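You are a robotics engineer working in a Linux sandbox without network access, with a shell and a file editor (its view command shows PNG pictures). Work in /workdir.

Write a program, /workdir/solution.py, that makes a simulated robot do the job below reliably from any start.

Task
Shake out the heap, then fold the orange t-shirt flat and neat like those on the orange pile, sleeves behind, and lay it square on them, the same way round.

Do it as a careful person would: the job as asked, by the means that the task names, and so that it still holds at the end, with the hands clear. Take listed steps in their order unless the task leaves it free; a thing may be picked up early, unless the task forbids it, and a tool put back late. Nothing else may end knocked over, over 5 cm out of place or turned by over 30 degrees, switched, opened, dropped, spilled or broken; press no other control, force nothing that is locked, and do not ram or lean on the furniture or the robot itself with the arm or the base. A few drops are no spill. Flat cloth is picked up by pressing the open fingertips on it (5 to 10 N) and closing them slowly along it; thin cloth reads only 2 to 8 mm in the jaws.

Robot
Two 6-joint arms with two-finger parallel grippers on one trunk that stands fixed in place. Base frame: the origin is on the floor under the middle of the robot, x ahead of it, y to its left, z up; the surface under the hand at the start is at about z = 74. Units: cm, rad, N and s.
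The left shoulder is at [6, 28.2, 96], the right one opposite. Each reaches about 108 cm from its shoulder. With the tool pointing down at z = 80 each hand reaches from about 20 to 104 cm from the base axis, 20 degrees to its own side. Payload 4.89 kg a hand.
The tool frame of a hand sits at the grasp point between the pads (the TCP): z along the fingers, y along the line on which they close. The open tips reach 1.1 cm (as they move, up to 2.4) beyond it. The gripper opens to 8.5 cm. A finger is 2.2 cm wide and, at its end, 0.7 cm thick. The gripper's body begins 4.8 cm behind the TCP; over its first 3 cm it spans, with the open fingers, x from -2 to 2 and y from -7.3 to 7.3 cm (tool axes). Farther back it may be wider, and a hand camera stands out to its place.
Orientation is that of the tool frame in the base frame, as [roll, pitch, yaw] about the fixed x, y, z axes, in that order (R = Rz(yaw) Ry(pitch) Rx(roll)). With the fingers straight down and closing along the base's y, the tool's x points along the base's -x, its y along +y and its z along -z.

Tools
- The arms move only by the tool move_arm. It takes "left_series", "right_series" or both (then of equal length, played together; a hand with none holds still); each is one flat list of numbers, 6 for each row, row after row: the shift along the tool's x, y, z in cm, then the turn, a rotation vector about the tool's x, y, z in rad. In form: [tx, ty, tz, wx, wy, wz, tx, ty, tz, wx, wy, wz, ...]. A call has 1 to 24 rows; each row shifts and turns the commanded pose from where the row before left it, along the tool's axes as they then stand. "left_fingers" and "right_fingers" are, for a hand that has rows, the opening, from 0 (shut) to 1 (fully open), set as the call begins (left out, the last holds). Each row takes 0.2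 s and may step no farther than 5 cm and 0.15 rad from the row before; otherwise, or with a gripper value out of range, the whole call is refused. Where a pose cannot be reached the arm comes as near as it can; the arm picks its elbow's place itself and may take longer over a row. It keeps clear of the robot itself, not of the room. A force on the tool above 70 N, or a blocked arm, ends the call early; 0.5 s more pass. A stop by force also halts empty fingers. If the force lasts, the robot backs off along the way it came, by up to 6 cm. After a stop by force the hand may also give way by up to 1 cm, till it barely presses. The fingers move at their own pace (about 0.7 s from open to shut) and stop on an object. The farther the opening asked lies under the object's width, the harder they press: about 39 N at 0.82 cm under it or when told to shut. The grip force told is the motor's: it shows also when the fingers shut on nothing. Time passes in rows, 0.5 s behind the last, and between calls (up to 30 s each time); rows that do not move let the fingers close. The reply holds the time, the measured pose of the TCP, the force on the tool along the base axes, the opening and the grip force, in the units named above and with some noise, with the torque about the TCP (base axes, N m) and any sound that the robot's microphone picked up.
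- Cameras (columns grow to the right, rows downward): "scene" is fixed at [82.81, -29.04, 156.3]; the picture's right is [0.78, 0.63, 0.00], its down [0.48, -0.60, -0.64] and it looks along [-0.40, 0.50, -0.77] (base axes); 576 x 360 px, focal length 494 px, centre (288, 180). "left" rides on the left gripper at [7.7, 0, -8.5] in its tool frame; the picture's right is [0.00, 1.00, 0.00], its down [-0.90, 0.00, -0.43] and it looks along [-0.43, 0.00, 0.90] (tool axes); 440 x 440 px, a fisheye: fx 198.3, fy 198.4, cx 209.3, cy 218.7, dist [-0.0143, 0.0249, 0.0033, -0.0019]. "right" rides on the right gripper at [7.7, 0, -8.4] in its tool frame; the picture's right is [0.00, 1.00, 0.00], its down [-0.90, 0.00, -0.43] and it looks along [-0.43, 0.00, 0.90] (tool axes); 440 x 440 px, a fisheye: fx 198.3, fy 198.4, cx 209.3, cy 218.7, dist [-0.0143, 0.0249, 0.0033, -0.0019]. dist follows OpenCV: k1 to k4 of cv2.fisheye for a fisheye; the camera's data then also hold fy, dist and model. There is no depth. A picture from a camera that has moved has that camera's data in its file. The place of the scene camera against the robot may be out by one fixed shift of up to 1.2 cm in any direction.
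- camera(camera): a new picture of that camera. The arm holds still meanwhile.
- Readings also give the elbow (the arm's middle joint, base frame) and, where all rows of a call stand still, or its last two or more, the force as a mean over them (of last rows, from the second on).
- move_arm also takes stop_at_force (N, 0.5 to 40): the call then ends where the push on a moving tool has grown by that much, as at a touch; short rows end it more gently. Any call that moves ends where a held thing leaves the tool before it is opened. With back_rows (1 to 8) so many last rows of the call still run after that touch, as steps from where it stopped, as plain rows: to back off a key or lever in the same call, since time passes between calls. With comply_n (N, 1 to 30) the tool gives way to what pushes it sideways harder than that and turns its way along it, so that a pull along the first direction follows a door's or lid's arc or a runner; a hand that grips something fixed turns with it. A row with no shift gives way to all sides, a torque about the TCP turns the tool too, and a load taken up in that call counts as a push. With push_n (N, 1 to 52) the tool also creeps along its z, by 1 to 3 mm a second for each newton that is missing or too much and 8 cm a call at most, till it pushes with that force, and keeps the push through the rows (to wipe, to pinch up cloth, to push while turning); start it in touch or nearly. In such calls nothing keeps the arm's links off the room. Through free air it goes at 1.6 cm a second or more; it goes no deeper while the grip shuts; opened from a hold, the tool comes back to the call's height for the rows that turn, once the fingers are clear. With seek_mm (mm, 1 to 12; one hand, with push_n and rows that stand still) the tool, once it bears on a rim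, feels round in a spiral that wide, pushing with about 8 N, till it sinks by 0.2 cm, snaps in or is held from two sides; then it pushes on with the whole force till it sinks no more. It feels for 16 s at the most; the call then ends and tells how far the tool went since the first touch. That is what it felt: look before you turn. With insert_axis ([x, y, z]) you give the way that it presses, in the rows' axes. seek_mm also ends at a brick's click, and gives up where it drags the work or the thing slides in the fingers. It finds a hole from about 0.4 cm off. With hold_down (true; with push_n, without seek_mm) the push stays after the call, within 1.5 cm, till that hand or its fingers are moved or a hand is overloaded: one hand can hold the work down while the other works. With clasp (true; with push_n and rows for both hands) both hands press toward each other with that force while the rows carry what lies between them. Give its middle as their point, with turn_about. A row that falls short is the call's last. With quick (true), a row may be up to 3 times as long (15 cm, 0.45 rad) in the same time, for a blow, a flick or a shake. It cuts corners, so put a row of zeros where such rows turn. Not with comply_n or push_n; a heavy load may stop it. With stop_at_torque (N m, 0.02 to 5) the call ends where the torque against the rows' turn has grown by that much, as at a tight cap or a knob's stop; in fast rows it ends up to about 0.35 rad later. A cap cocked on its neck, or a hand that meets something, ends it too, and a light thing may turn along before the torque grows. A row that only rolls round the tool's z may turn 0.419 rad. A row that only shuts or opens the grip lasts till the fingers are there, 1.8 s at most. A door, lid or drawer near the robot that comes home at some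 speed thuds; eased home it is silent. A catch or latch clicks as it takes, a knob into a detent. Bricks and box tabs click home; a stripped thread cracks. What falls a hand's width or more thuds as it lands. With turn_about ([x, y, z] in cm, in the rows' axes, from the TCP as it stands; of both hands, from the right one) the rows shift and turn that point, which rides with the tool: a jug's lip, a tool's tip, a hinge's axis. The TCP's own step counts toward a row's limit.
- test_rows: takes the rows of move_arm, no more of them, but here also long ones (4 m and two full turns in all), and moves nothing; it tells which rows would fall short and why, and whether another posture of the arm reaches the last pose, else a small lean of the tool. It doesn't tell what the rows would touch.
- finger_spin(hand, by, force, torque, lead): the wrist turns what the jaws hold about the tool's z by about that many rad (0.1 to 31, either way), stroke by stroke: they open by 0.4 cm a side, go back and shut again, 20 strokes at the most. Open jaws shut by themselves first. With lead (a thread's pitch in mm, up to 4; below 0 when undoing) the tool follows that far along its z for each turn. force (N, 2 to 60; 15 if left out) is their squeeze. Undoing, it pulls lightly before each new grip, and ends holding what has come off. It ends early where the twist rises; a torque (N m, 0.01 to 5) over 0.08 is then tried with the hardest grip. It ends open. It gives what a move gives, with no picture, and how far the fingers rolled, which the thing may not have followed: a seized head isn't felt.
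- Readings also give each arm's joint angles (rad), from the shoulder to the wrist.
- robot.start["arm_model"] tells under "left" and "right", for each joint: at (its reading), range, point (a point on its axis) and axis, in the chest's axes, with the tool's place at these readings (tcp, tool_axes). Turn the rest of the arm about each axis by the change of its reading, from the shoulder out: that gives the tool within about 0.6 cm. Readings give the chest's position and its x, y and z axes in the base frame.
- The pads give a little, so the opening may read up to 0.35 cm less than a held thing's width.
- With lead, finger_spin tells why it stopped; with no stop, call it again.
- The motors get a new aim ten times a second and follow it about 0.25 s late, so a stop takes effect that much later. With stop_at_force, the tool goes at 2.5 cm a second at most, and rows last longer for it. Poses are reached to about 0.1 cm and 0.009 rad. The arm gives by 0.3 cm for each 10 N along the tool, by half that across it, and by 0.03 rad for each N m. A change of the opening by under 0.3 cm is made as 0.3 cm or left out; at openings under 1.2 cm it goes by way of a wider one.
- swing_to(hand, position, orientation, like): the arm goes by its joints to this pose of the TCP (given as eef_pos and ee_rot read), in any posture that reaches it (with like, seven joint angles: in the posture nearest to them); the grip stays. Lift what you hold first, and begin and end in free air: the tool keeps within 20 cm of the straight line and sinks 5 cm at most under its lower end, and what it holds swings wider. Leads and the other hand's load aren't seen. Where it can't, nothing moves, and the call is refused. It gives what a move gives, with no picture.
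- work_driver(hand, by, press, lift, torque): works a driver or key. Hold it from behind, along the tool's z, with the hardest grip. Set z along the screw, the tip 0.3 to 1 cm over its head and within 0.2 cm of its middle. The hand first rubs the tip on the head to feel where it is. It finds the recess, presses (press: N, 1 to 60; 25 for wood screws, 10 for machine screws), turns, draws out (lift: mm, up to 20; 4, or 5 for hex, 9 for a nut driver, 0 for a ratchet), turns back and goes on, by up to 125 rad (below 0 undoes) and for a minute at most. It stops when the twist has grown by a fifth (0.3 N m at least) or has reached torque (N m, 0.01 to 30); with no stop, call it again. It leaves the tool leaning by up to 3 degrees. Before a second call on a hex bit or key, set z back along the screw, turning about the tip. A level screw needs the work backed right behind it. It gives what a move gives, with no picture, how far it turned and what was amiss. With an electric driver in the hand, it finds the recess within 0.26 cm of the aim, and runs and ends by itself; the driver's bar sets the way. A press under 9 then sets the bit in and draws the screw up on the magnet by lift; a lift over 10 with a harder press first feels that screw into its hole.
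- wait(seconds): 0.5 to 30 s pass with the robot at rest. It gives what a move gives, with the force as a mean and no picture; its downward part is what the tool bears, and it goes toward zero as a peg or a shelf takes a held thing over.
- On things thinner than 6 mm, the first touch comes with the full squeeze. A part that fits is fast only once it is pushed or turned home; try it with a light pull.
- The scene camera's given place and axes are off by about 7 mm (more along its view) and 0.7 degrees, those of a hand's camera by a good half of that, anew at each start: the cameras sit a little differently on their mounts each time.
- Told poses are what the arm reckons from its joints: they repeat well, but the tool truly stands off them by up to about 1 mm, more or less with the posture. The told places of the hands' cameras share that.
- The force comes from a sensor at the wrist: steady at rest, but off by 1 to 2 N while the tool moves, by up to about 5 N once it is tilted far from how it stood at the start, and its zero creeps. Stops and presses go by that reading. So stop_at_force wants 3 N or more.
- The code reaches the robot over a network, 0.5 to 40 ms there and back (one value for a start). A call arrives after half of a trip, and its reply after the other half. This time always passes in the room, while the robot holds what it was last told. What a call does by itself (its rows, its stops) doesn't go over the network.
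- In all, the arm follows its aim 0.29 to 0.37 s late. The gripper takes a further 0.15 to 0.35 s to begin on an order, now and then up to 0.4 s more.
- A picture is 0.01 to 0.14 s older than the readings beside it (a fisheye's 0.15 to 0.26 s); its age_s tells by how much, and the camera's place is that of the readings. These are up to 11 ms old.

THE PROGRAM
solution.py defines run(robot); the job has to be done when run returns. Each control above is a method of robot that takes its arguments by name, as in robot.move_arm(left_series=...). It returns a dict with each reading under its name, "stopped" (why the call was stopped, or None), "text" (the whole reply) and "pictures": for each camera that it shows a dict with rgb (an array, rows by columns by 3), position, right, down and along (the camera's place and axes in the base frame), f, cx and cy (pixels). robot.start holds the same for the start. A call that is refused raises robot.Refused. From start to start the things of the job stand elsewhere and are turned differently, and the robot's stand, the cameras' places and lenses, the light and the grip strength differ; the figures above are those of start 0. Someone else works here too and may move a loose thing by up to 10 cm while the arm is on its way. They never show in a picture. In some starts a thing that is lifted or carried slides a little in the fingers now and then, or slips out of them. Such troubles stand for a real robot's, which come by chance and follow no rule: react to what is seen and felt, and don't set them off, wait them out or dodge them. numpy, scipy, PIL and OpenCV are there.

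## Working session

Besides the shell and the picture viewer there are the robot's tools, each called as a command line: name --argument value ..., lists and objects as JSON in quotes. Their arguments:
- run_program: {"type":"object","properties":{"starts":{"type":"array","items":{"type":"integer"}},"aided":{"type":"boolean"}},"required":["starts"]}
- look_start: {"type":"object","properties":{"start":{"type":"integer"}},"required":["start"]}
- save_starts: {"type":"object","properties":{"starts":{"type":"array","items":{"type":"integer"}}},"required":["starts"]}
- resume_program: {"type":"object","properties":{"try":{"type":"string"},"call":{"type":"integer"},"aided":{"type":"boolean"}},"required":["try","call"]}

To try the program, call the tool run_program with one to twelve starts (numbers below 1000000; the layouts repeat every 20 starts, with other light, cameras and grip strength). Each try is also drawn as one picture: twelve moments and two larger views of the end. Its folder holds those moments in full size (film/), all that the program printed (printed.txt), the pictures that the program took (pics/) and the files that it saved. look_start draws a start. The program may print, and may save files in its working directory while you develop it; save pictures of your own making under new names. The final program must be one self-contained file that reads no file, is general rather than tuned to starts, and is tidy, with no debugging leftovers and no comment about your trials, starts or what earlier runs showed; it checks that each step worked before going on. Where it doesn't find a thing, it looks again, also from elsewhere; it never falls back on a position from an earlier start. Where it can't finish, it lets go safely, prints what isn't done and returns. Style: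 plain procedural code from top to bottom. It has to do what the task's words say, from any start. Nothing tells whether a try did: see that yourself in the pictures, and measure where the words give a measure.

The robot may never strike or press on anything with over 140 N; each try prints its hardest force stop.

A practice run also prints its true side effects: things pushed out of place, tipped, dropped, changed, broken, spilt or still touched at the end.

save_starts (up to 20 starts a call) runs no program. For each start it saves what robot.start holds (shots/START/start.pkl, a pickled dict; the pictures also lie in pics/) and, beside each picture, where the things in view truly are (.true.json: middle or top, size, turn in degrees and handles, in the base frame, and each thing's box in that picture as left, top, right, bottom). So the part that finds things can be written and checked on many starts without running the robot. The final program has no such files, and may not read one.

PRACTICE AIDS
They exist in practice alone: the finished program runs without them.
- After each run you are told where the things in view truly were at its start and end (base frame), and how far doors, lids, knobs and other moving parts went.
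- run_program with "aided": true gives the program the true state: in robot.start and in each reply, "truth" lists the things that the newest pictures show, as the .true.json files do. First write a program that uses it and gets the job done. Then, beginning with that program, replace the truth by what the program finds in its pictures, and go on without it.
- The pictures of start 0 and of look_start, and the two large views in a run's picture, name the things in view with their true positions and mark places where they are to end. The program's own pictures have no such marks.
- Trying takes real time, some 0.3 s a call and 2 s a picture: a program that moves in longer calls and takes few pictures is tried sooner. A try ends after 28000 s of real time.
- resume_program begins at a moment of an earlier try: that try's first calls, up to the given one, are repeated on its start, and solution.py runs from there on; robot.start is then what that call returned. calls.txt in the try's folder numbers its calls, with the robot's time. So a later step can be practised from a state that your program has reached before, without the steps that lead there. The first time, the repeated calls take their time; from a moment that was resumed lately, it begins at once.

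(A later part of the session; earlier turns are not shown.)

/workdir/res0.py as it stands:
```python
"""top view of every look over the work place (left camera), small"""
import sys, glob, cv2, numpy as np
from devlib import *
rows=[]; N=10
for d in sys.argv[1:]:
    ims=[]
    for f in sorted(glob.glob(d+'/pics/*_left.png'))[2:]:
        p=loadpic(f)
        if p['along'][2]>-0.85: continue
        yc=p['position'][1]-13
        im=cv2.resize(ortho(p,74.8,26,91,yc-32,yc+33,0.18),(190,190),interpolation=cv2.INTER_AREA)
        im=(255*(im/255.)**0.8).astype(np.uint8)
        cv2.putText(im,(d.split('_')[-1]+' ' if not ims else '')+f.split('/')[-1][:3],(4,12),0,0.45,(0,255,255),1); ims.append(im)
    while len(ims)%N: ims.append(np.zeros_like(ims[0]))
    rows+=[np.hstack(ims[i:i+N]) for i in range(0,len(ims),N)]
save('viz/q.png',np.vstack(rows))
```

View /workdir/viz/r.png

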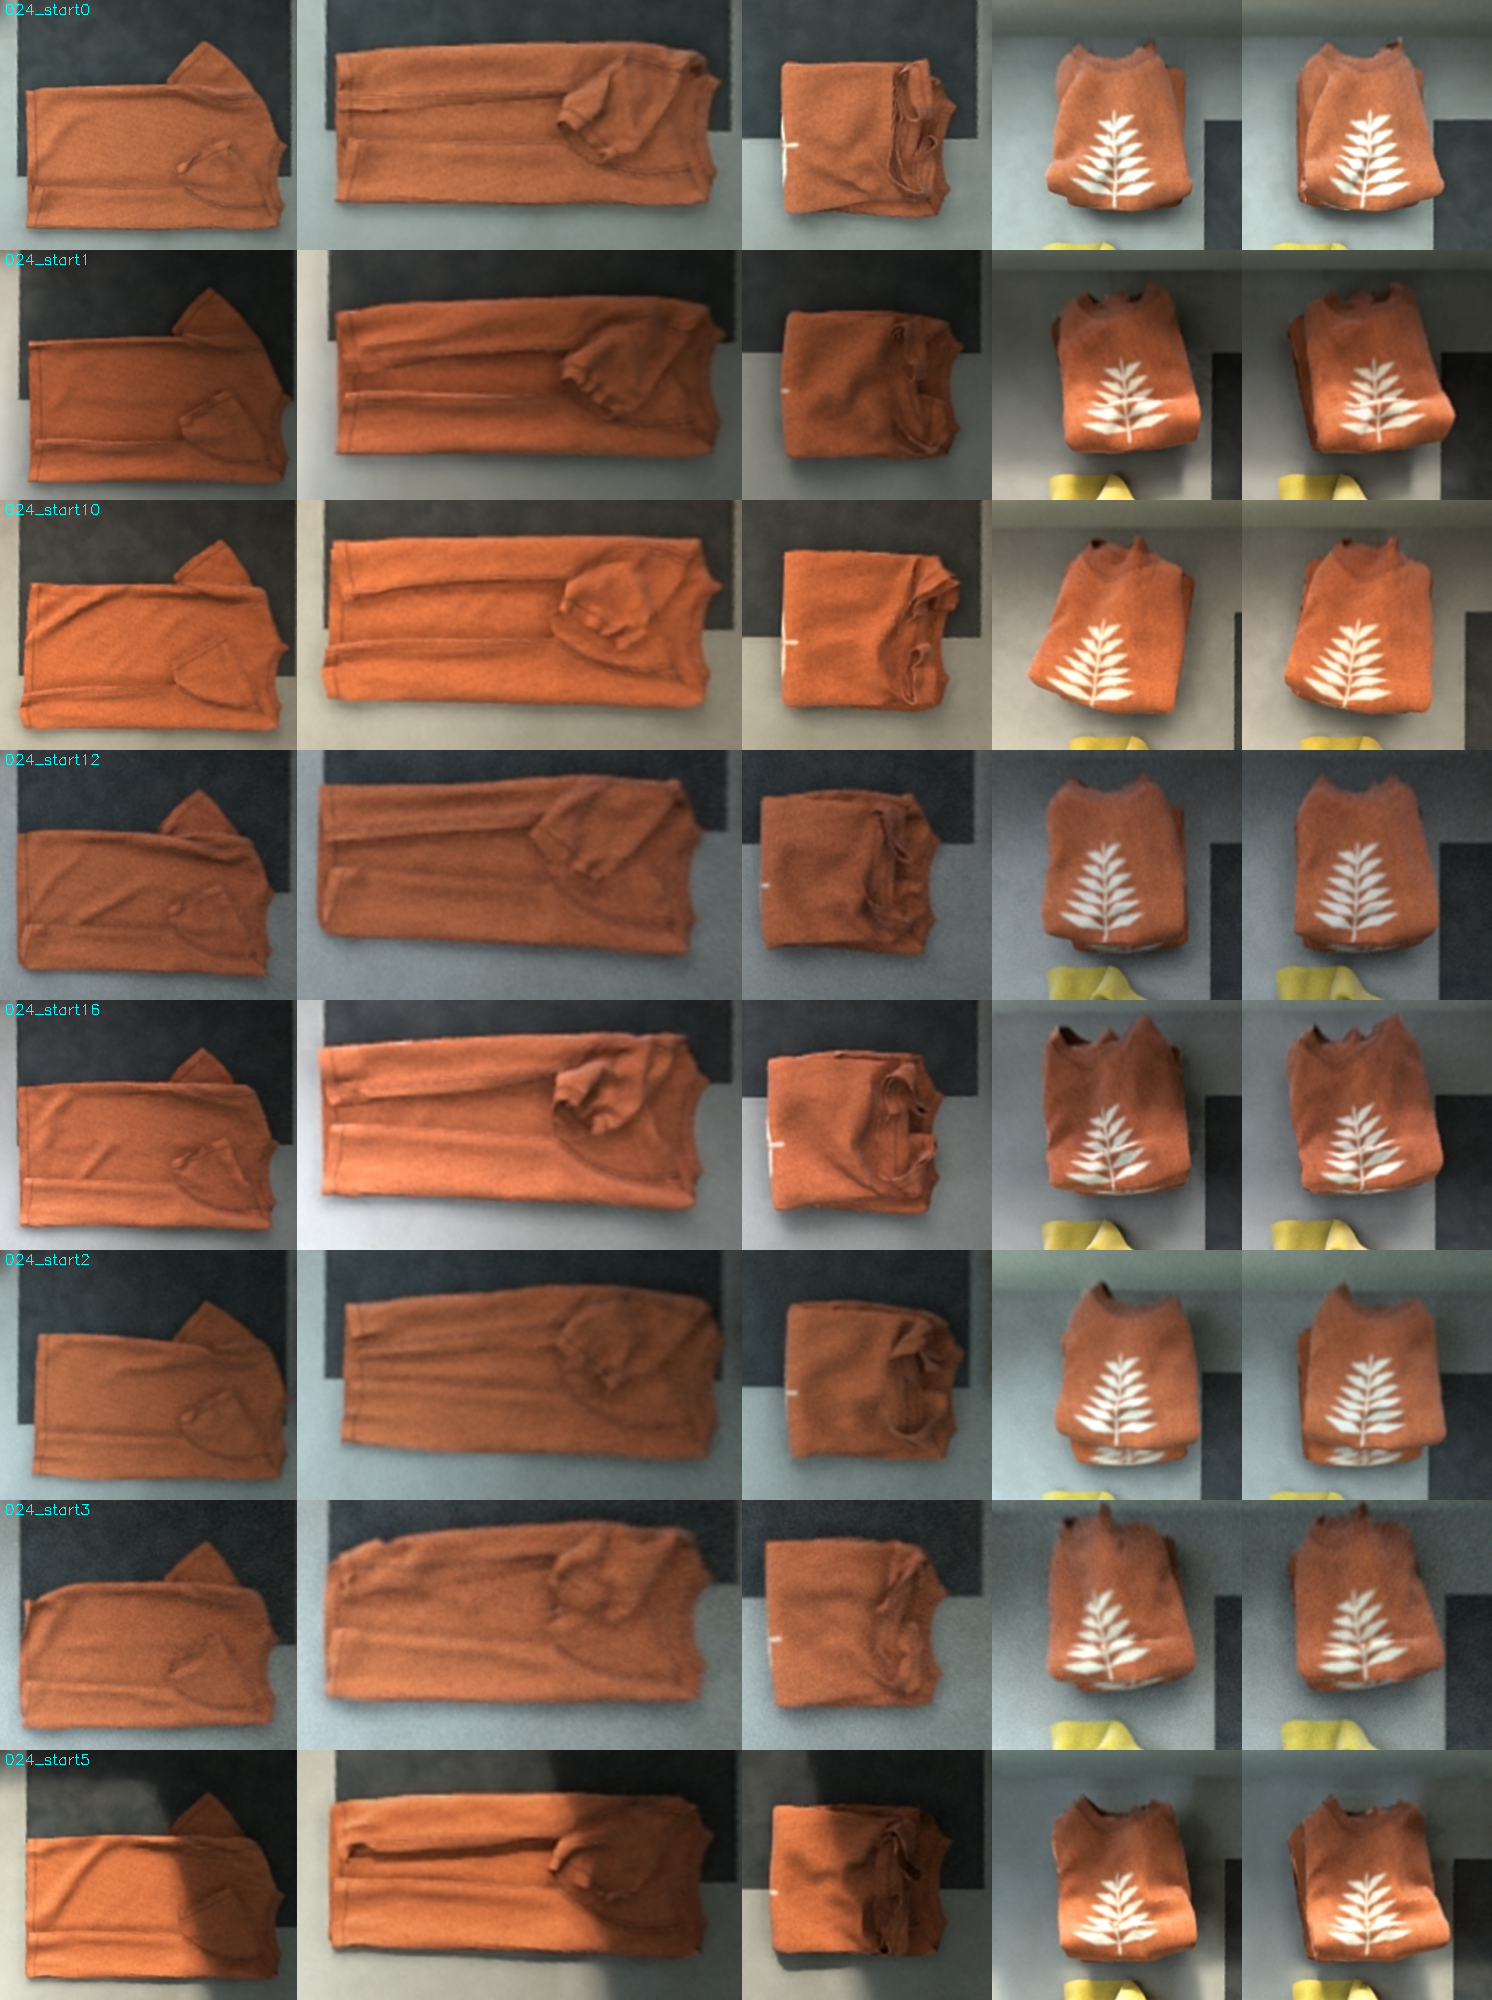

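```bash
cd /workdir && ls runs/024_start0 runs/024_start0/film; ls runs/024_start0/pics | tail -5; tail -12 runs/024_start0/log.txt | cut -c1-300; cat shots/0/pics/000_scene.true.json 2>/dev/null | head -c 3000; ls shots/0
```

```text
runs/024_start0:
calls.txt
film
film.png
log.txt
pics
printed.txt
solution.py

runs/024_start0/film:
00_0s.png
01_14s.png
02_26s.png
03_44s.png
04_60s.png
05_71s.png
06_85s.png
07_100s.png
08_114s.png
09_135s.png
10_153s.png
11_166s.png
098_left.png
115_left.json
115_left.png
118_left.json
118_left.png
  take_packet t=147.4 call 84 l [47.84, -5.86, 104.02] F[-0.3, 0.1, -0.8] gap 0.70 r [50.1, -33.7, 114.31] F[-0.5, -0.1, 0.7] gap 8.51
       [[47.1, -8.7, 86.0], [50.3, -6.5, 86.1], [44.7, -7.0, 98.2], [52.1, -6.1, 93.3]] neck [47.3, -5.4, 84.0] open 0.11 top 105.50
  lay_on_pile t=160.8 call 89 l [67.31, 42.38, 92.19] F[0.5, -1.2, -0.9] gap 4.22 r [50.09, -33.69, 114.32] F[-0.4, 0.0, 1.0] gap 8.51
       [[93.3, 43.9, 79.2], [93.4, 39.6, 80.2], [82.0, 45.5, 79.0], [87.0, 38.4, 80.3]] neck [94.1, 43.2, 78.6] open 0.23 top 83.80
top_height -> 8.20
  check check_on_pile True size=[21.50 18.00] tip=[83.75 42.50] height=8.20
print_tip -> [85.00 42.25]
  check check_on_pile True size=[21.50 18.00] tip=[83.75 42.50] height=8.20 off=[1.25 -0.25]
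  check check_on_pile True size=[21.50 18.00] tip=[83.75 42.50] height=8.20 off=[1.25 -0.25] [-11.37 -10.62] [11.88 9.38]
  check_on_pile t=165.5 call 95 l [78.48, 49.3, 104.55] F[0.0, -1.1, -0.4] gap 8.51 r [50.12, -33.66, 114.32] F[-0.8, -0.3, 1.5] gap 8.51
       [[93.3, 43.9, 79.2], [93.4, 39.6, 80.2], [82.0, 45.5, 79.0], [87.0, 38.4, 80.3]] neck [94.1, 43.2, 78.6] open 0.23 top 83.80
The shirt lies folded on the pile.
{"time_s": 0.0, "things": [{"name": "orange t-shirt", "centre": [54.8, 1.5, 77.6], "corners": [[45.6, 8.1, 74.3], [52.0, -7.9, 74.4], [63.6, -5.0, 76.8], [57.8, 10.9, 74.4]], "top_z": 86.4, "own_corners": [[48.8, 1.3, 74.4], [54.5, 1.8, 74.3], [58.2, -7.8, 74.3], [50.5, 8.6, 74.3]], "lies_open": 0.19, "neck": [63.2, 0.1, 74.4], "box": [223, 238, 319, 350]}, {"name": "clamp board", "centre": [58.5, -33.5, 76.9], "size": [29.0, 23.0, 5.8], "yaw": -90.0, "tilt": 0, "foot_top_z": [74.0, 79.8], "box": [148, 352, 159, 360]}, {"name": "blue clamp bar", "centre": [74.7, -33.5, 74.7], "size": [29.0, 3.2, 1.4], "yaw": -90.0, "tilt": 0, "foot_top_z": [74.0, 75.4]}, {"name": "black knob nut", "centre": [63.0, -52.7, 74.8], "size": [3.2, 3.2, 1.7], "yaw": 90.0, "tilt": 0, "foot_top_z": [74.0, 75.7]}, {"name": "yellow napkin", "centre": [57.4, 45.8, 76.1], "corners": [[45.5, 47.3, 74.1], [51.9, 38.4, 75.2], [69.8, 45.1, 74.1], [69.3, 56.1, 74.1]], "top_z": 80.5, "own_corners": [[53.3, 51.2, 74.0], [49.5, 39.9, 75.0], [55.0, 38.0, 74.1], [69.3, 56.1, 74.1]], "lies_open": 0.26, "box": [367, 121, 479, 191]}, {"name": "round blue block", "centre": [55.0, -53.5, 74.8], "size": [5.4, 5.4, 1.6], "yaw": 90.0, "tilt": 0, "foot_top_z": [74.0, 75.6]}, {"name": "black knob nut", "centre": [69.5, -52.7, 74.8], "size": [3.2, 3.2, 1.7], "yaw": 90.0, "tilt": 0, "foot_top_z": [74.0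, 75.7]}, {"name": "shallow wooden tray", "centre": [89.2, -34.4, 76.2], "size": [28.0, 21.0, 4.5], "yaw": -94.0, "tilt": 0, "foot_top_z": [74.0, 78.5]}, {"name": "folded orange t-shirt", "centre": [85.9, 42.6, 77.1], "size": [18.9, 22.9, 2.1], "yaw": -90.0, "tilt": 0, "foot_top_z": [76.1, 78.2], "box": [464, 178, 576, 291]}]}pics
start.pkl
```

```bash
cd /workdir && grep -h -A3 "^  hang_up" runs/024_*/log.txt | grep -E "hang_up|stretch ->|NOTE" | sed -E 's/call [0-9]+ //; s/\(stopped in row.*//' | awk '{printf "%s%s", $0, (/hang_up/ ? " " : "\n")}' | sed -E 's/hang_up //; s/ +/ /g' | cut -c1-190 | head -100
```

```text
 t=16.9 l [49.2, 18.14, 126.4] F[-0.1, -1.4, -0.4] gap 0.44 r [49.02, -1.87, 126.38] F[-1.1, -0.5, -0.1] gap 0.22 stretch -> 19.93
 t=44.4 l [60.85, 22.97, 126.41] F[-0.6, -1.3, -0.2] gap 0.33 r [60.96, -7.16, 126.37] F[-1.0, 0.8, 0.2] gap 0.30 stretch -> 14.90
 t=74.7 l [59.96, 27.68, 116.46] F[-0.5, -1.1, -0.1] gap 0.44 r [60.23, -11.9, 116.38] F[-0.6, 0.9, -0.4] gap 0.37 stretch -> 19.76
 t=15.5 l [51.43, 8.22, 126.35] F[-0.4, -0.4, -0.7] gap 0.41 r [50.95, -12.21, 126.31] F[0.4, -3.4, 0.0] gap 0.36 stretch -> 20.05
 t=49.7 l [62.45, 11.92, 126.23] F[-0.1, -2.3, -0.1] gap 0.41 r [62.87, -16.02, 126.21] F[0.1, -1.1, -0.6] gap 0.44 stretch -> 13.12
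 t=77.3 l [60.01, 18.06, 116.39] F[-0.9, -0.5, -0.2] gap 0.27 r [60.21, -22.11, 116.52] F[0.5, -2.8, -0.1] gap 0.41 stretch -> 20.24
 t=15.6 l [49.91, 17.97, 126.45] F[-0.6, -0.4, -0.2] gap 0.55 r [49.9, -2.15, 126.24] F[0.0, 0.0, -2.3] gap 0.36 NOTE (move_pair, stretch) 
 t=53.3 l [50.24, 27.63, 126.33] F[-0.1, 0.3, -0.1] gap 0.32 r [50.06, -11.34, 126.38] F[-0.5, 0.7, -2.6] gap 0.44 stretch -> 22.44
 t=82.0 l [50.25, 23.24, 126.44] F[-0.2, 0.4, -0.3] gap 0.40 r [50.23, -7.6, 126.26] F[0.1, 0.3, -1.0] gap 0.32 stretch -> 17.03
 t=111.3 l [49.81, 21.85, 126.13] F[-0.8, -2.0, 0.4] gap 0.44 r [50.02, -5.49, 126.12] F[0.3, 1.9, -2.3] gap 0.36 stretch -> 13.16
 t=135.4 l [49.94, 22.31, 126.08] F[-0.7, -1.1, 0.4] gap 0.44 r [50.32, -6.35, 126.08] F[0.0, 1.9, -2.1] gap 0.36 stretch -> 14.13
 t=163.4 l [50.13, 20.59, 126.37] F[-0.5, 0.0, -0.3] gap 0.47 r [50.15, -4.77, 126.33] F[-0.6, 0.4, -2.2] gap 0.29 stretch -> 15.78
 t=188.2 l [49.9, 22.42, 126.41] F[-0.8, -0.3, 0.2] gap 0.32 r [50.2, -6.69, 126.35] F[-0.2, 0.7, -2.7] gap 0.25 stretch -> 16.52
 t=214.1 l [61.85, 21.05, 126.22] F[-0.6, -3.1, 0.2] gap 0.36 r [61.51, -4.93, 126.3] F[1.2, 3.4, -2.3] gap 0.36 stretch -> 12.00
 t=241.6 l [59.78, 27.66, 116.42] F[-0.3, 0.4, -0.1] gap 0.32 r [60.08, -11.33, 116.37] F[1.4, 0.5, -3.0] gap 0.44 stretch -> 19.36
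 t=13.5 l [52.34, 23.28, 126.36] F[-0.6, -0.7, 1.3] gap 0.45 r [51.84, 2.96, 126.24] F[-0.7, -1.1, -0.1] gap 0.20 stretch -> 18.98
 t=42.6 l [63.55, 28.36, 126.48] F[0.2, -0.1, 1.8] gap 0.53 r [64.02, -2.01, 126.41] F[-0.8, -0.6, -0.2] gap 0.39 stretch -> 14.65
 t=71.3 l [60.06, 32.45, 116.32] F[0.4, -1.0, 0.9] gap 0.39 r [60.05, -6.11, 116.42] F[-0.5, -0.8, -0.6] gap 0.36 stretch -> 19.12
 t=204.7 l [51.81, 29.44, 126.27] F[1.0, -0.3, 1.4] gap 0.31 r [52.23, -3.02, 126.29] F[-0.3, -1.1, -0.5] gap 0.25 stretch -> 17.81
 t=16.7 l [49.96, 18.98, 126.44] F[-0.1, -1.1, -0.1] gap 0.48 r [49.8, -1.37, 126.34] F[1.3, -0.9, -0.6] gap 0.51 NOTE (move_pair, stretch) 
 t=42.4 l [50.13, 21.71, 126.34] F[-0.2, -0.3, 0.1] gap 0.26 r [50.02, -4.22, 126.34] F[0.0, -0.5, 0.2] gap 0.29 stretch -> 24.80
 t=73.2 l [50.05, 24.09, 126.32] F[0.1, -1.0, 0.2] gap 0.29 r [50.05, -6.18, 126.36] F[0.6, -0.2, -0.6] gap 0.35 stretch -> 16.50
 t=100.9 l [50.16, 22.12, 126.07] F[-0.2, -1.8, 0.2] gap 0.32 r [50.11, -4.08, 126.07] F[0.9, 0.2, -0.5] gap 0.45 stretch -> 12.42
 t=128.5 l [50.07, 22.93, 126.21] F[0.1, -2.1, 0.3] gap 0.61 r [50.19, -4.85, 125.96] F[0.2, 1.2, -0.3] gap 0.61 stretch -> 13.22
 t=153.0 l [50.19, 29.36, 126.41] F[-0.4, -1.4, 0.1] gap 0.38 r [50.12, -11.84, 126.5] F[0.8, -0.3, 0.0] gap 0.29 stretch -> 23.72
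 t=181.0 l [50.05, 23.16, 126.08] F[-0.4, -3.4, 0.0] gap 0.45 r [49.91, -4.95, 126.12] F[0.1, 2.3, -0.4] gap 0.38 stretch -> 13.23
 t=210.9 l [50.07, 23.24, 126.06] F[-0.3, -1.9, 0.2] gap 0.61 r [50.22, -4.77, 126.08] F[0.1, 0.8, 0.4] gap 0.48 stretch -> 13.35
 t=238.8 l [50.08, 27.26, 126.39] F[-0.6, -1.3, 0.1] gap 0.38 r [50.22, -9.37, 126.51] F[1.0, -0.4, -0.1] gap 0.45 stretch -> 24.97
 t=268.2 l [50.26, 23.22, 126.09] F[-0.5, -3.4, 0.2] gap 0.32 r [50.3, -5.22, 126.11] F[1.1, 2.0, 0.2] gap 0.35 stretch -> 13.32
 t=291.2 l [50.08, 23.36, 126.06] F[0.1, -0.8, 0.3] gap 0.48 r [50.49, -5.37, 126.23] F[0.3, -0.1, -0.1] gap 0.48 stretch -> 13.95
 t=320.0 l [49.85, 28.57, 126.4] F[0.1, -1.0, 0.5] gap 0.61 r [50.36, -10.48, 126.35] F[0.5, -0.5, -0.3] gap 0.58 NOTE (move_pair, stretch) 
 t=17.1 l [52.08, 22.94, 126.44] F[-0.5, -3.0, 1.7] gap 0.45 r [51.73, 2.83, 126.27] F[1.0, -0.6, -0.7] gap 0.29 stretch -> 20.36
 t=47.4 l [63.94, 27.16, 126.21] F[0.3, -3.5, 0.4] gap 0.35 r [63.42, -0.91, 126.41] F[0.8, 1.6, -0.5] gap 0.40 stretch -> 13.29
 t=77.4 l [59.88, 33.1, 116.37] F[0.0, -2.1, 1.5] gap 0.32 r [60.26, -6.79, 116.41] F[0.6, -0.2, -1.4] gap 0.40 stretch -> 19.81
 t=222.8 l [52.08, 29.85, 126.21] F[-0.4, -2.5, 1.3] gap 0.35 r [52.15, -3.94, 126.43] F[0.4, -0.3, -0.5] gap 0.29 stretch -> 20.56
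 t=246.5 l [52.12, 31.87, 126.41] F[0.1, -3.4, 1.5] gap 0.24 r [52.35, -5.76, 126.31] F[0.6, -0.2, -0.6] gap 0.32 stretch -> 22.13
 t=274.2 l [52.0, 25.6, 126.03] F[0.5, -2.4, 1.8] gap 0.32 r [52.16, 0.53, 126.13] F[0.6, -0.1, -1.2] gap 0.45 stretch -> 14.75
 t=304.8 l [63.78, 27.98, 126.17] F[0.6, -2.0, 0.1] gap 0.51 r [63.75, -2.11, 126.11] F[1.2, 0.5, -0.7] gap 0.64 stretch -> 14.65
 t=331.5 l [52.17, 26.2, 126.48] F[0.1, -2.3, 1.0] gap 0.64 r [51.91, -0.04, 126.34] F[1.1, -0.6, -0.9] gap 0.19 stretch -> 16.85
 t=357.2 l [52.32, 27.63, 126.42] F[0.3, -1.5, 1.5] gap 0.32 r [52.21, -1.67, 126.42] F[-0.3, -0.5, -0.7] gap 0.32 stretch -> 18.27
 t=382.0 l [52.07, 29.03, 126.24] F[-0.3, -2.0, 1.1] gap 0.32 r [51.93, -2.83, 126.39] F[0.4, -0.2, -0.7] gap 0.24 stretch -> 17.09
 t=408.4 l [63.76, 25.85, 126.17] F[0.6, -3.0, 0.0] gap 0.32 r [63.97, 0.2, 126.13] F[0.9, 0.9, -1.2] gap 0.29 stretch -> 12.42
 t=16.3 l [50.19, 17.13, 126.33] F[-0.8, 0.0, -1.3] gap 0.39 r [49.73, -3.14, 126.29] F[-1.7, -0.5, 0.8] gap 0.36 stretch -> 20.01
 t=48.7 l [61.67, 20.94, 126.23] F[-1.8, -0.7, -0.9] gap 0.44 r [61.73, -6.76, 126.28] F[-2.6, 1.5, 1.4] gap 0.31 stretch -> 13.15
 t=75.3 l [60.11, 26.84, 116.28] F[-1.0, -0.1, -1.1] gap 0.31 r [60.11, -12.7, 116.35] F[-1.7, -0.5, 0.9] gap 0.36 stretch -> 19.58
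 t=217.6 l [50.16, 16.42, 126.47] F[-1.6, 0.7, -0.1] gap 0.31 r [50.04, -2.26, 126.39] F[-2.3, -1.3, 1.8] gap 0.29 stretch -> 14.22
 t=247.6 l [61.92, 21.38, 126.35] F[-0.4, 1.1, -0.1] gap 0.60 r [61.74, -7.39, 126.29] F[-2.3, -0.3, 1.5] gap 0.36 stretch -> 17.47
 t=277.7 l [50.07, 23.01, 126.43] F[-1.8, 0.2, -0.3] gap 0.29 r [49.95, -8.86, 126.43] F[-2.0, -0.7, 1.4] gap 0.39 stretch -> 19.29
 t=11.9 l [51.84, 23.99, 126.55] F[1.0, -0.2, 1.5] gap 0.43 r [51.95, 3.79, 126.35] F[0.5, -1.4, -1.3] gap 0.32 stretch -> 21.51
 t=43.2 l [52.05, 29.88, 126.38] F[1.3, 0.1, 1.5] gap 0.49 r [52.22, -1.54, 126.5] F[0.4, -1.1, -0.4] gap 0.49 stretch -> 15.82
 t=69.9 l [51.94, 30.31, 126.27] F[1.8, -0.2, 1.4] gap 0.52 r [51.93, -2.26, 126.23] F[0.7, -0.9, -1.1] gap 0.41 stretch -> 15.73
 t=95.3 l [52.04, 32.91, 126.43] F[1.1, 0.0, 1.5] gap 0.64 r [51.84, -4.78, 126.34] F[1.2, -1.3, -0.9] gap 0.35 stretch -> 20.60
 t=122.5 l [52.07, 29.69, 126.45] F[1.7, -0.5, 1.2] gap 0.35 r [52.19, -1.71, 126.4] F[0.5, -1.6, -0.8] gap 0.43 stretch -> 15.43
 t=152.4 l [60.04, 32.7, 116.21] F[1.9, 0.2, 1.3] gap 0.64 r [59.91, -4.7, 116.33] F[0.2, -1.2, -0.5] gap 0.32 stretch -> 18.51
 t=188.6 l [52.07, 34.83, 126.42] F[1.4, 0.0, 1.0] gap 0.49 r [52.01, -6.89, 126.3] F[0.4, -0.7, -0.2] gap 0.29 stretch -> 23.80
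 t=215.9 l [52.25, 29.43, 126.44] F[1.2, 0.1, 1.3] gap 0.43 r [51.99, -1.41, 126.35] F[0.7, -1.6, -0.7] gap 0.23 stretch -> 16.93
 t=243.8 l [63.52, 28.91, 126.42] F[1.4, 0.2, 1.5] gap 0.49 r [63.73, -0.59, 126.34] F[0.2, -1.2, -0.8] gap 0.41 stretch -> 14.74
 t=272.1 l [60.13, 32.45, 116.25] F[1.2, 0.1, 0.8] gap 0.43 r [60.04, -4.38, 116.32] F[0.8, -1.3, -1.0] gap 0.49 stretch -> 18.39
 t=13.8 l [51.11, 14.41, 126.4] F[-1.0, -0.4, -0.9] gap 0.36 r [51.05, -6.52, 126.39] F[1.2, -1.7, 0.8] gap 0.24 stretch -> 20.84
 t=46.6 l [50.97, 18.08, 126.1] F[-0.4, -1.4, -0.6] gap 0.44 r [51.01, -10.11, 126.13] F[0.8, 0.0, 0.1] gap 0.44 stretch -> 13.49
 t=70.2 l [51.29, 18.15, 126.11] F[-0.7, -3.7, -0.4] gap 0.52 r [51.19, -10.33, 126.04] F[0.8, 3.5, 0.6] gap 0.40 stretch -> 13.31
 t=92.8 l [50.91, 21.74, 126.41] F[-1.0, -0.5, -0.9] gap 0.36 r [51.02, -13.82, 126.45] F[1.2, -1.1, 0.0] gap 0.28 stretch -> 19.39
 t=121.2 l [51.12, 17.69, 126.09] F[-1.4, -2.9, -1.0] gap 0.44 r [51.18, -9.37, 126.09] F[0.9, 1.6, 0.4] gap 0.36 stretch -> 12.37
 t=179.5 l [51.14, 25.7, 126.21] F[-0.4, -0.6, -0.7] gap 0.40 r [51.08, -17.34, 126.41] F[1.0, -1.3, 0.2] gap 0.28 stretch -> 23.23
 t=207.5 l [62.64, 17.74, 126.17] F[-2.0, -2.9, -0.2] gap 0.48 r [62.76, -9.75, 126.2] F[-0.3, 2.6, 0.6] gap 0.36 NOTE (move_pair, stretch) 
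 t=13.8 l [49.99, 8.74, 126.33] F[1.6, 0.5, -0.4] gap 0.48 r [49.94, -10.95, 126.35] F[0.5, 1.9, -1.3] gap 0.17 stretch -> 23.10
 t=47.9 l [49.86, 14.08, 126.05] F[1.5, 0.5, -0.4] gap 0.41 r [50.31, -16.42, 126.17] F[0.0, 3.1, -0.4] gap 0.41 stretch -> 15.54
 t=77.3 l [50.19, 18.12, 126.47] F[0.6, 0.5, -0.1] gap 0.31 r [50.08, -20.17, 126.22] F[0.1, 3.0, -2.0] gap 0.44 stretch -> 22.76
 t=106.3 l [49.96, 13.16, 126.15] F[1.5, -0.3, -0.5] gap 0.31 r [50.19, -15.21, 126.1] F[0.5, 3.8, -1.8] gap 0.44 stretch -> 13.40
 t=135.3 l [61.54, 12.69, 126.08] F[0.9, -1.0, -0.5] gap 0.44 r [61.8, -14.94, 126.22] F[0.3, 3.1, -1.9] gap 0.51 stretch -> 12.94
 t=161.6 l [49.95, 19.37, 126.48] F[1.4, 1.0, -0.3] gap 0.44 r [50.35, -21.22, 126.42] F[0.3, 2.5, -1.8] gap 0.44 stretch -> 22.17
 t=189.4 l [61.68, 12.91, 126.15] F[1.0, -0.9, -0.1] gap 0.31 r [61.64, -14.75, 126.29] F[-0.1, 4.3, -3.0] gap 0.31 stretch -> 13.23
 t=216.5 l [59.94, 18.59, 116.28] F[0.8, 0.8, -0.7] gap 0.44 r [60.05, -20.32, 116.45] F[0.5, 2.3, -1.9] gap 0.44 stretch -> 19.45
 t=16.8 l [50.23, 17.76, 126.33] F[-0.2, -2.2, -1.4] gap 0.52 r [49.73, -1.99, 126.22] F[-1.1, 0.5, -1.3] gap 0.72 NOTE (move_pair, stretch) 
 t=62.8 l [50.12, 29.14, 126.4] F[0.6, -2.3, -2.2] gap 0.28 r [50.13, -13.35, 126.22] F[-1.2, 0.1, -1.1] gap 0.40 stretch -> 23.17
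 t=86.4 l [50.24, 22.86, 126.41] F[1.2, -1.1, -2.7] gap 0.36 r [50.15, -7.07, 126.31] F[-1.3, 0.4, -0.2] gap 0.24 stretch -> 16.19
 t=120.5 l [61.78, 20.79, 126.37] F[0.1, -1.5, -1.7] gap 0.44 r [61.81, -5.03, 126.25] F[-1.8, 0.9, -1.1] gap 0.36 stretch -> 13.24
 t=148.8 l [60.19, 26.61, 116.3] F[0.7, -2.6, -1.4] gap 0.32 r [60.16, -10.61, 116.47] F[-1.2, 0.2, -1.2] gap 0.44 stretch -> 19.28
 t=189.6 l [61.82, 22.76, 126.39] F[0.3, -1.9, -1.6] gap 0.36 r [61.9, -6.82, 126.52] F[-1.1, 0.2, -1.2] gap 0.40 stretch -> 16.20
 t=215.1 l [49.85, 23.98, 126.37] F[1.1, -2.7, -1.9] gap 0.40 r [50.14, -8.09, 126.42] F[-2.0, 0.0, -1.2] gap 0.40 stretch -> 15.66
 t=238.8 l [50.04, 15.77, 126.39] F[-0.5, -1.8, -0.9] gap 0.40 r [50.31, 0.14, 126.29] F[-2.1, -0.5, -0.8] gap 0.28 stretch -> 11.07
 t=265.1 l [50.23, 17.4, 126.35] F[0.3, -2.6, -1.6] gap 0.24 r [50.35, -1.28, 126.25] F[-1.6, 0.0, -0.9] gap 0.32 stretch -> 10.62
 t=289.6 l [50.09, 16.57, 126.26] F[0.1, -1.5, -2.1] gap 0.36 r [50.35, -0.61, 126.26] F[-1.8, -1.0, -0.3] gap 0.28 stretch -> 11.64
 t=314.6 l [50.21, 20.94, 126.32] F[0.7, -1.4, -2.0] gap 0.24 r [50.23, -4.89, 126.35] F[-1.7, -0.1, -1.2] gap 0.24 stretch -> 18.35
 t=345.4 l [50.14, 23.89, 126.43] F[0.0, -1.6, -1.1] gap 0.24 r [49.69, -8.06, 126.39] F[-1.8, 0.9, -1.4] gap 0.36 stretch -> 21.46
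 t=372.5 l [50.27, 23.51, 126.4] F[0.8, -1.9, -1.5] gap 0.36 r [50.14, -7.56, 126.39] F[-1.7, -0.2, -1.0] gap 0.32 stretch -> 19.26
 t=401.3 l [50.14, 28.29, 126.3] F[0.5, -1.2, -1.4] gap 0.32 r [49.9, -12.02, 126.27] F[-0.6, 0.5, -1.1] gap 0.40 stretch -> 23.83
 t=15.5 l [53.16, 18.32, 126.26] F[0.5, 1.6, -1.9] gap 0.64 r [53.08, -2.14, 126.45] F[0.0, -0.8, -1.4] gap 0.16 stretch -> 19.03
 t=46.9 l [64.9, 21.41, 126.12] F[0.8, -2.2, -1.7] gap 0.32 r [64.7, -5.74, 126.2] F[-0.1, 3.9, -1.4] gap 0.45 NOTE (move_pair, stretch) 
 t=68.1 l [53.21, 25.96, 126.32] F[1.0, 0.3, -1.8] gap 0.16 r [53.12, -10.0, 126.32] F[-0.3, 0.3, -1.6] gap 0.35 stretch -> 19.95
 t=97.3 l [64.53, 19.98, 126.15] F[1.4, 1.0, -2.0] gap 0.32 r [64.66, -3.85, 126.19] F[0.2, 0.1, -1.3] gap 0.45 stretch -> 13.12
 t=126.9 l [64.37, 20.25, 126.44] F[0.8, -1.3, -1.5] gap 0.45 r [64.49, -4.28, 126.44] F[0.1, 2.6, -1.2] gap 0.72 stretch -> 11.39
 t=155.7 l [52.82, 20.32, 126.28] F[0.6, 0.4, -1.2] gap 0.48 r [52.94, -4.45, 126.25] F[0.6, -0.6, -1.4] gap 0.29 stretch -> 16.09
 t=186.2 l [64.52, 20.25, 126.3] F[0.4, 1.0, -2.1] gap 0.32 r [64.67, -3.76, 126.22] F[0.6, 0.9, -1.4] gap 0.35 stretch -> 11.59
 t=214.0 l [59.97, 27.39, 116.18] F[0.6, 0.9, -1.8] gap 0.40 r [59.92, -10.93, 116.49] F[0.5, 0.0, -1.5] gap 0.32 stretch -> 19.05
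```

```bash
cd /workdir && python3 res0.py runs/024_start{3,4,5,7,9,13}
```

```text
(no output)
```

View /workdir/viz/q.png

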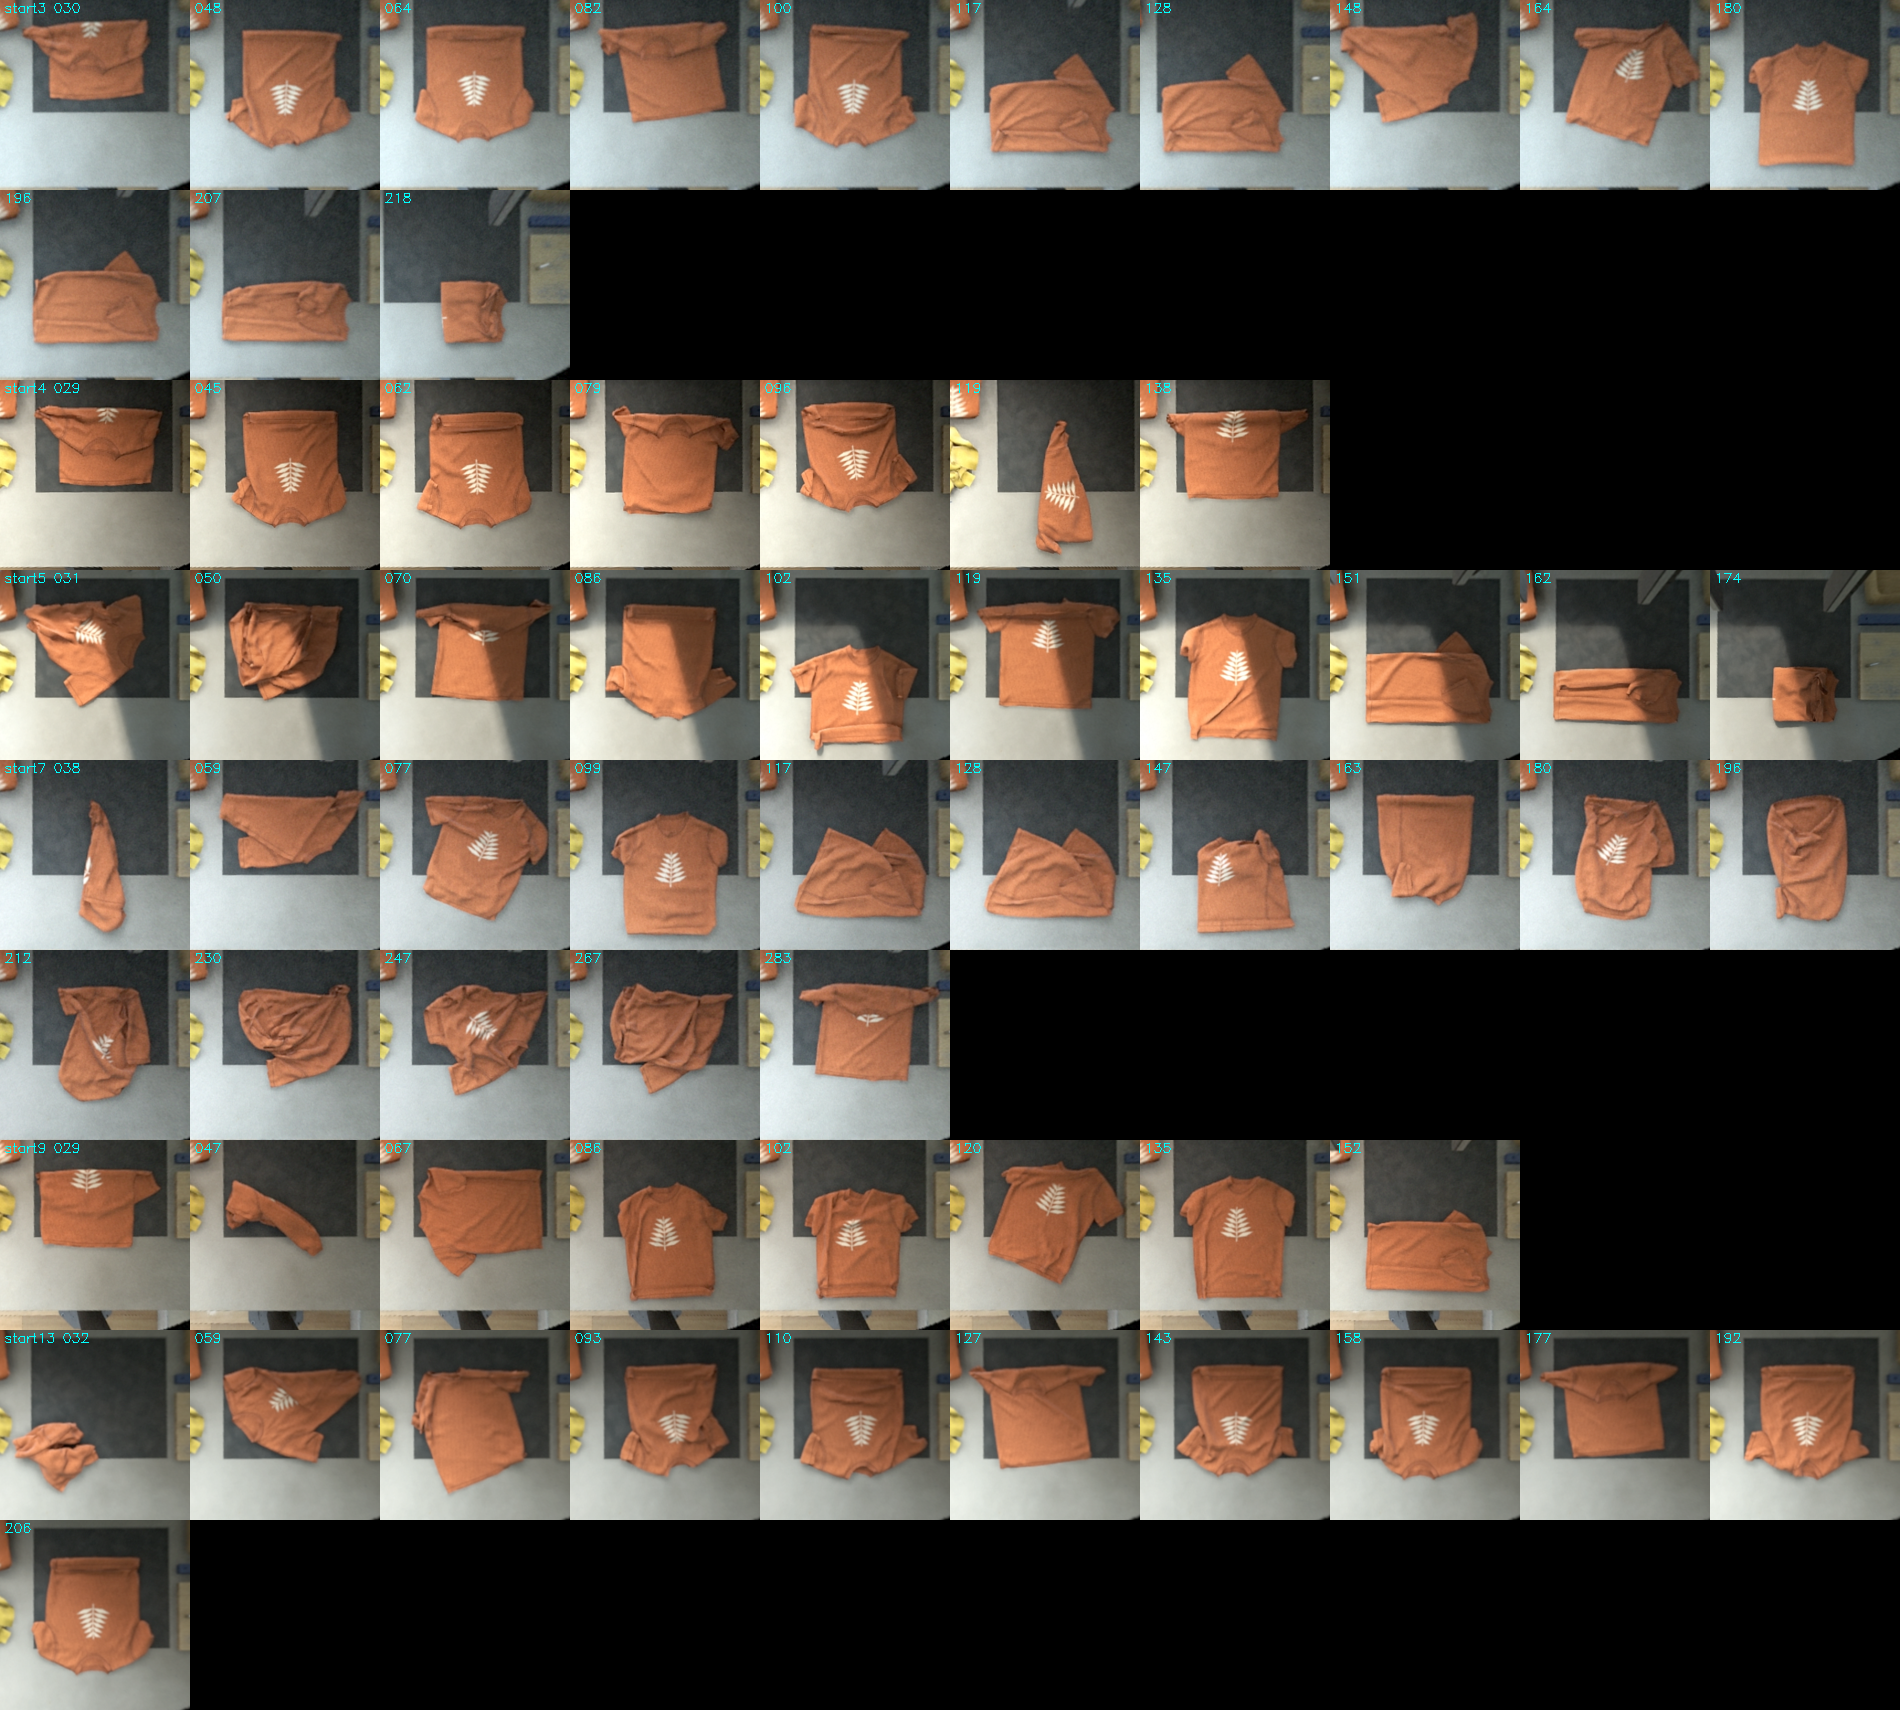

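```bash
cd /workdir && ls *.py && grep -n -B2 -A12 "PILE" m[3-6].py | head -60; grep -h -A1 "^  lay_on_pile" runs/024_*/log.txt | grep top | sed -E 's/.*neck/neck/'
```

```text
base.py
build.py
col.py
core.py
core_v1.py
core_v2.py
dev.py
devlib.py
e1.py
e2.py
e3.py
e4.py
e5.py
e6.py
e7.py
kin.py
m1.py
m2.py
m3.py
m4.py
m5.py
m6.py
m7.py
mock.py
ov.py
res.py
res0.py
sheet.py
side.py
solution.py
summ.py
t1.py
t2.py
t3.py
t4.py
t5.py
t6.py
t7.py
t8.py
t9.py
zoom.py
m3.py-51-    pv, top = look_at_pile()
m3.py-52-    pile = rectangle(pv, patch_at(pv, state["pile"]))
m3.py:53:    print("PILE", *pile, top)
m3.py-54-    lay_on_pile(*packet[:3], pile, top + 0.8)
m3.py-55-    pv, top = look_at_pile()
m3.py-56-    print("DONE", *rectangle(pv, patch_at(pv, state["pile"])), top)
m3.py-57-    trace("end")
neck [94.1, 43.2, 78.6] open 0.23 top 83.80
neck [99.1, 33.8, 79.6] open 0.25 top 82.80
neck [93.9, 44.9, 81.0] open 0.24 top 82.80
neck [98.3, 47.9, 79.0] open 0.25 top 83.00
neck [99.4, 49.7, 79.6] open 0.26 top 82.20
neck [97.4, 40.2, 77.4] open 0.26 top 82.40
neck [99.7, 50.5, 82.7] open 0.25 top 83.70
neck [93.2, 34.8, 78.4] open 0.25 top 82.70
```

```bash
cd /workdir && grep -n -i -A8 "def side\|side_view\|def aside" m*.py core_v2.py | head -40; grep -n "picture(" m[3-6].py
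```

```text
m4.py:6:    view, mask = find_shirt([picture(h) for h in HANDS])
m5.py:8:    picture("right")
m5.py:15:            picture("right")
m5.py:18:    picture("right")
m5.py:19:    picture("left")
```

```bash
cd /workdir && cat m5.py; cat devlib.py | head -50
```

```text
def run(robot):
    begin(robot)
    move({"right": [(np.array([74.0, -6.0, 81.0]), tool_down(180 - 20, (-45, 25)))]} if False else
         {"right": [(np.array([68.0, -8.0, 82.0]), tool_down(90, (-10, 45)))]}, step=10)
    move({"right": [state["aim"]["right"]]})
    picture("right")
    axes = tool_down(0)
    for y in (10, 12, 14, 16):
        move({"left": [tips_at((60.0, y), 5, axes), tips_at((60.0, y), 0.8, axes)]}, {"left": 0}, step=8)
        set_fingers(["left"], 0, push_n=25)
        trace("press")
        if y == 10:
            picture("right")
        move({"left": [tips_at((60.0, y), 5, axes)]})
    move({"left": [tips_at((60.0, 20), 22, axes)]}, step=9)
    picture("right")
    picture("left")
    trace("end")
import numpy as np, cv2, pickle, json
def project(pic, P):
    P=np.asarray(P,float)-np.asarray(pic['position'])
    x=P@np.asarray(pic['right']); y=P@np.asarray(pic['down']); z=P@np.asarray(pic['along'])
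    if 'dist' in pic:
        r=np.hypot(x,y)+1e-9; t=np.arctan2(r,z); k=pic['dist']; t2=t*t
        d=t*(1+t2*(k[0]+t2*(k[1]+t2*(k[2]+t2*k[3]))))
        d=np.where(t<1.4,d,10)
        return np.stack([pic['cx']+pic['f']*d*x/r, pic['cy']+pic['fy']*d*y/r],-1)
    z=np.maximum(z,1e-3)
    return np.stack([pic['cx']+pic['f']*x/z, pic['cy']+pic['f']*y/z],-1)
def ortho(pic,z=74,x0=10,x1=115,y0=-75,y1=75,res=0.2):
    xs=np.arange(x1,x0,-res); ys=np.arange(y1,y0,-res)
    X,Y=np.meshgrid(xs,ys,indexing='ij')
    uv=project(pic,np.stack([X,Y,np.full_like(X,z)],-1)).astype(np.float32)
    return cv2.remap(pic['rgb'],uv[...,0],uv[...,1],cv2.INTER_CUBIC)
def grid(img,x0=10,x1=115,y0=-75,y1=75,res=0.2,step=10):
    img=img.copy()
    for x in range(int(np.ceil(x0/step))*step,int(x1)+1,step):
        r=int((x1-x)/res); cv2.line(img,(0,r),(12,r),(255,255,0),1); cv2.putText(img,str(x),(14,r+4),0,0.4,(255,255,0),1)
        for y in range(int(np.ceil(y0/step))*step,int(y1)+1,step):
            c=int((y1-y)/res); cv2.circle(img,(c,r),1,(0,255,255),-1)
    for y in range(int(np.ceil(y0/step))*step,int(y1)+1,step):
        c=int((y1-y)/res); cv2.putText(img,str(y),(c-10,12),0,0.4,(255,255,0),1)
    return img
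def save(n,img): cv2.imwrite(n,np.ascontiguousarray(img[:,:,::-1]) if img.ndim==3 else img)
def loadpic(path):
    d=json.load(open(path[:-4]+'.json')); d={k:(np.array(v) if isinstance(v,list) else v) for k,v in d.items()}
    d['rgb']=cv2.imread(path)[:,:,::-1].copy(); return d
```

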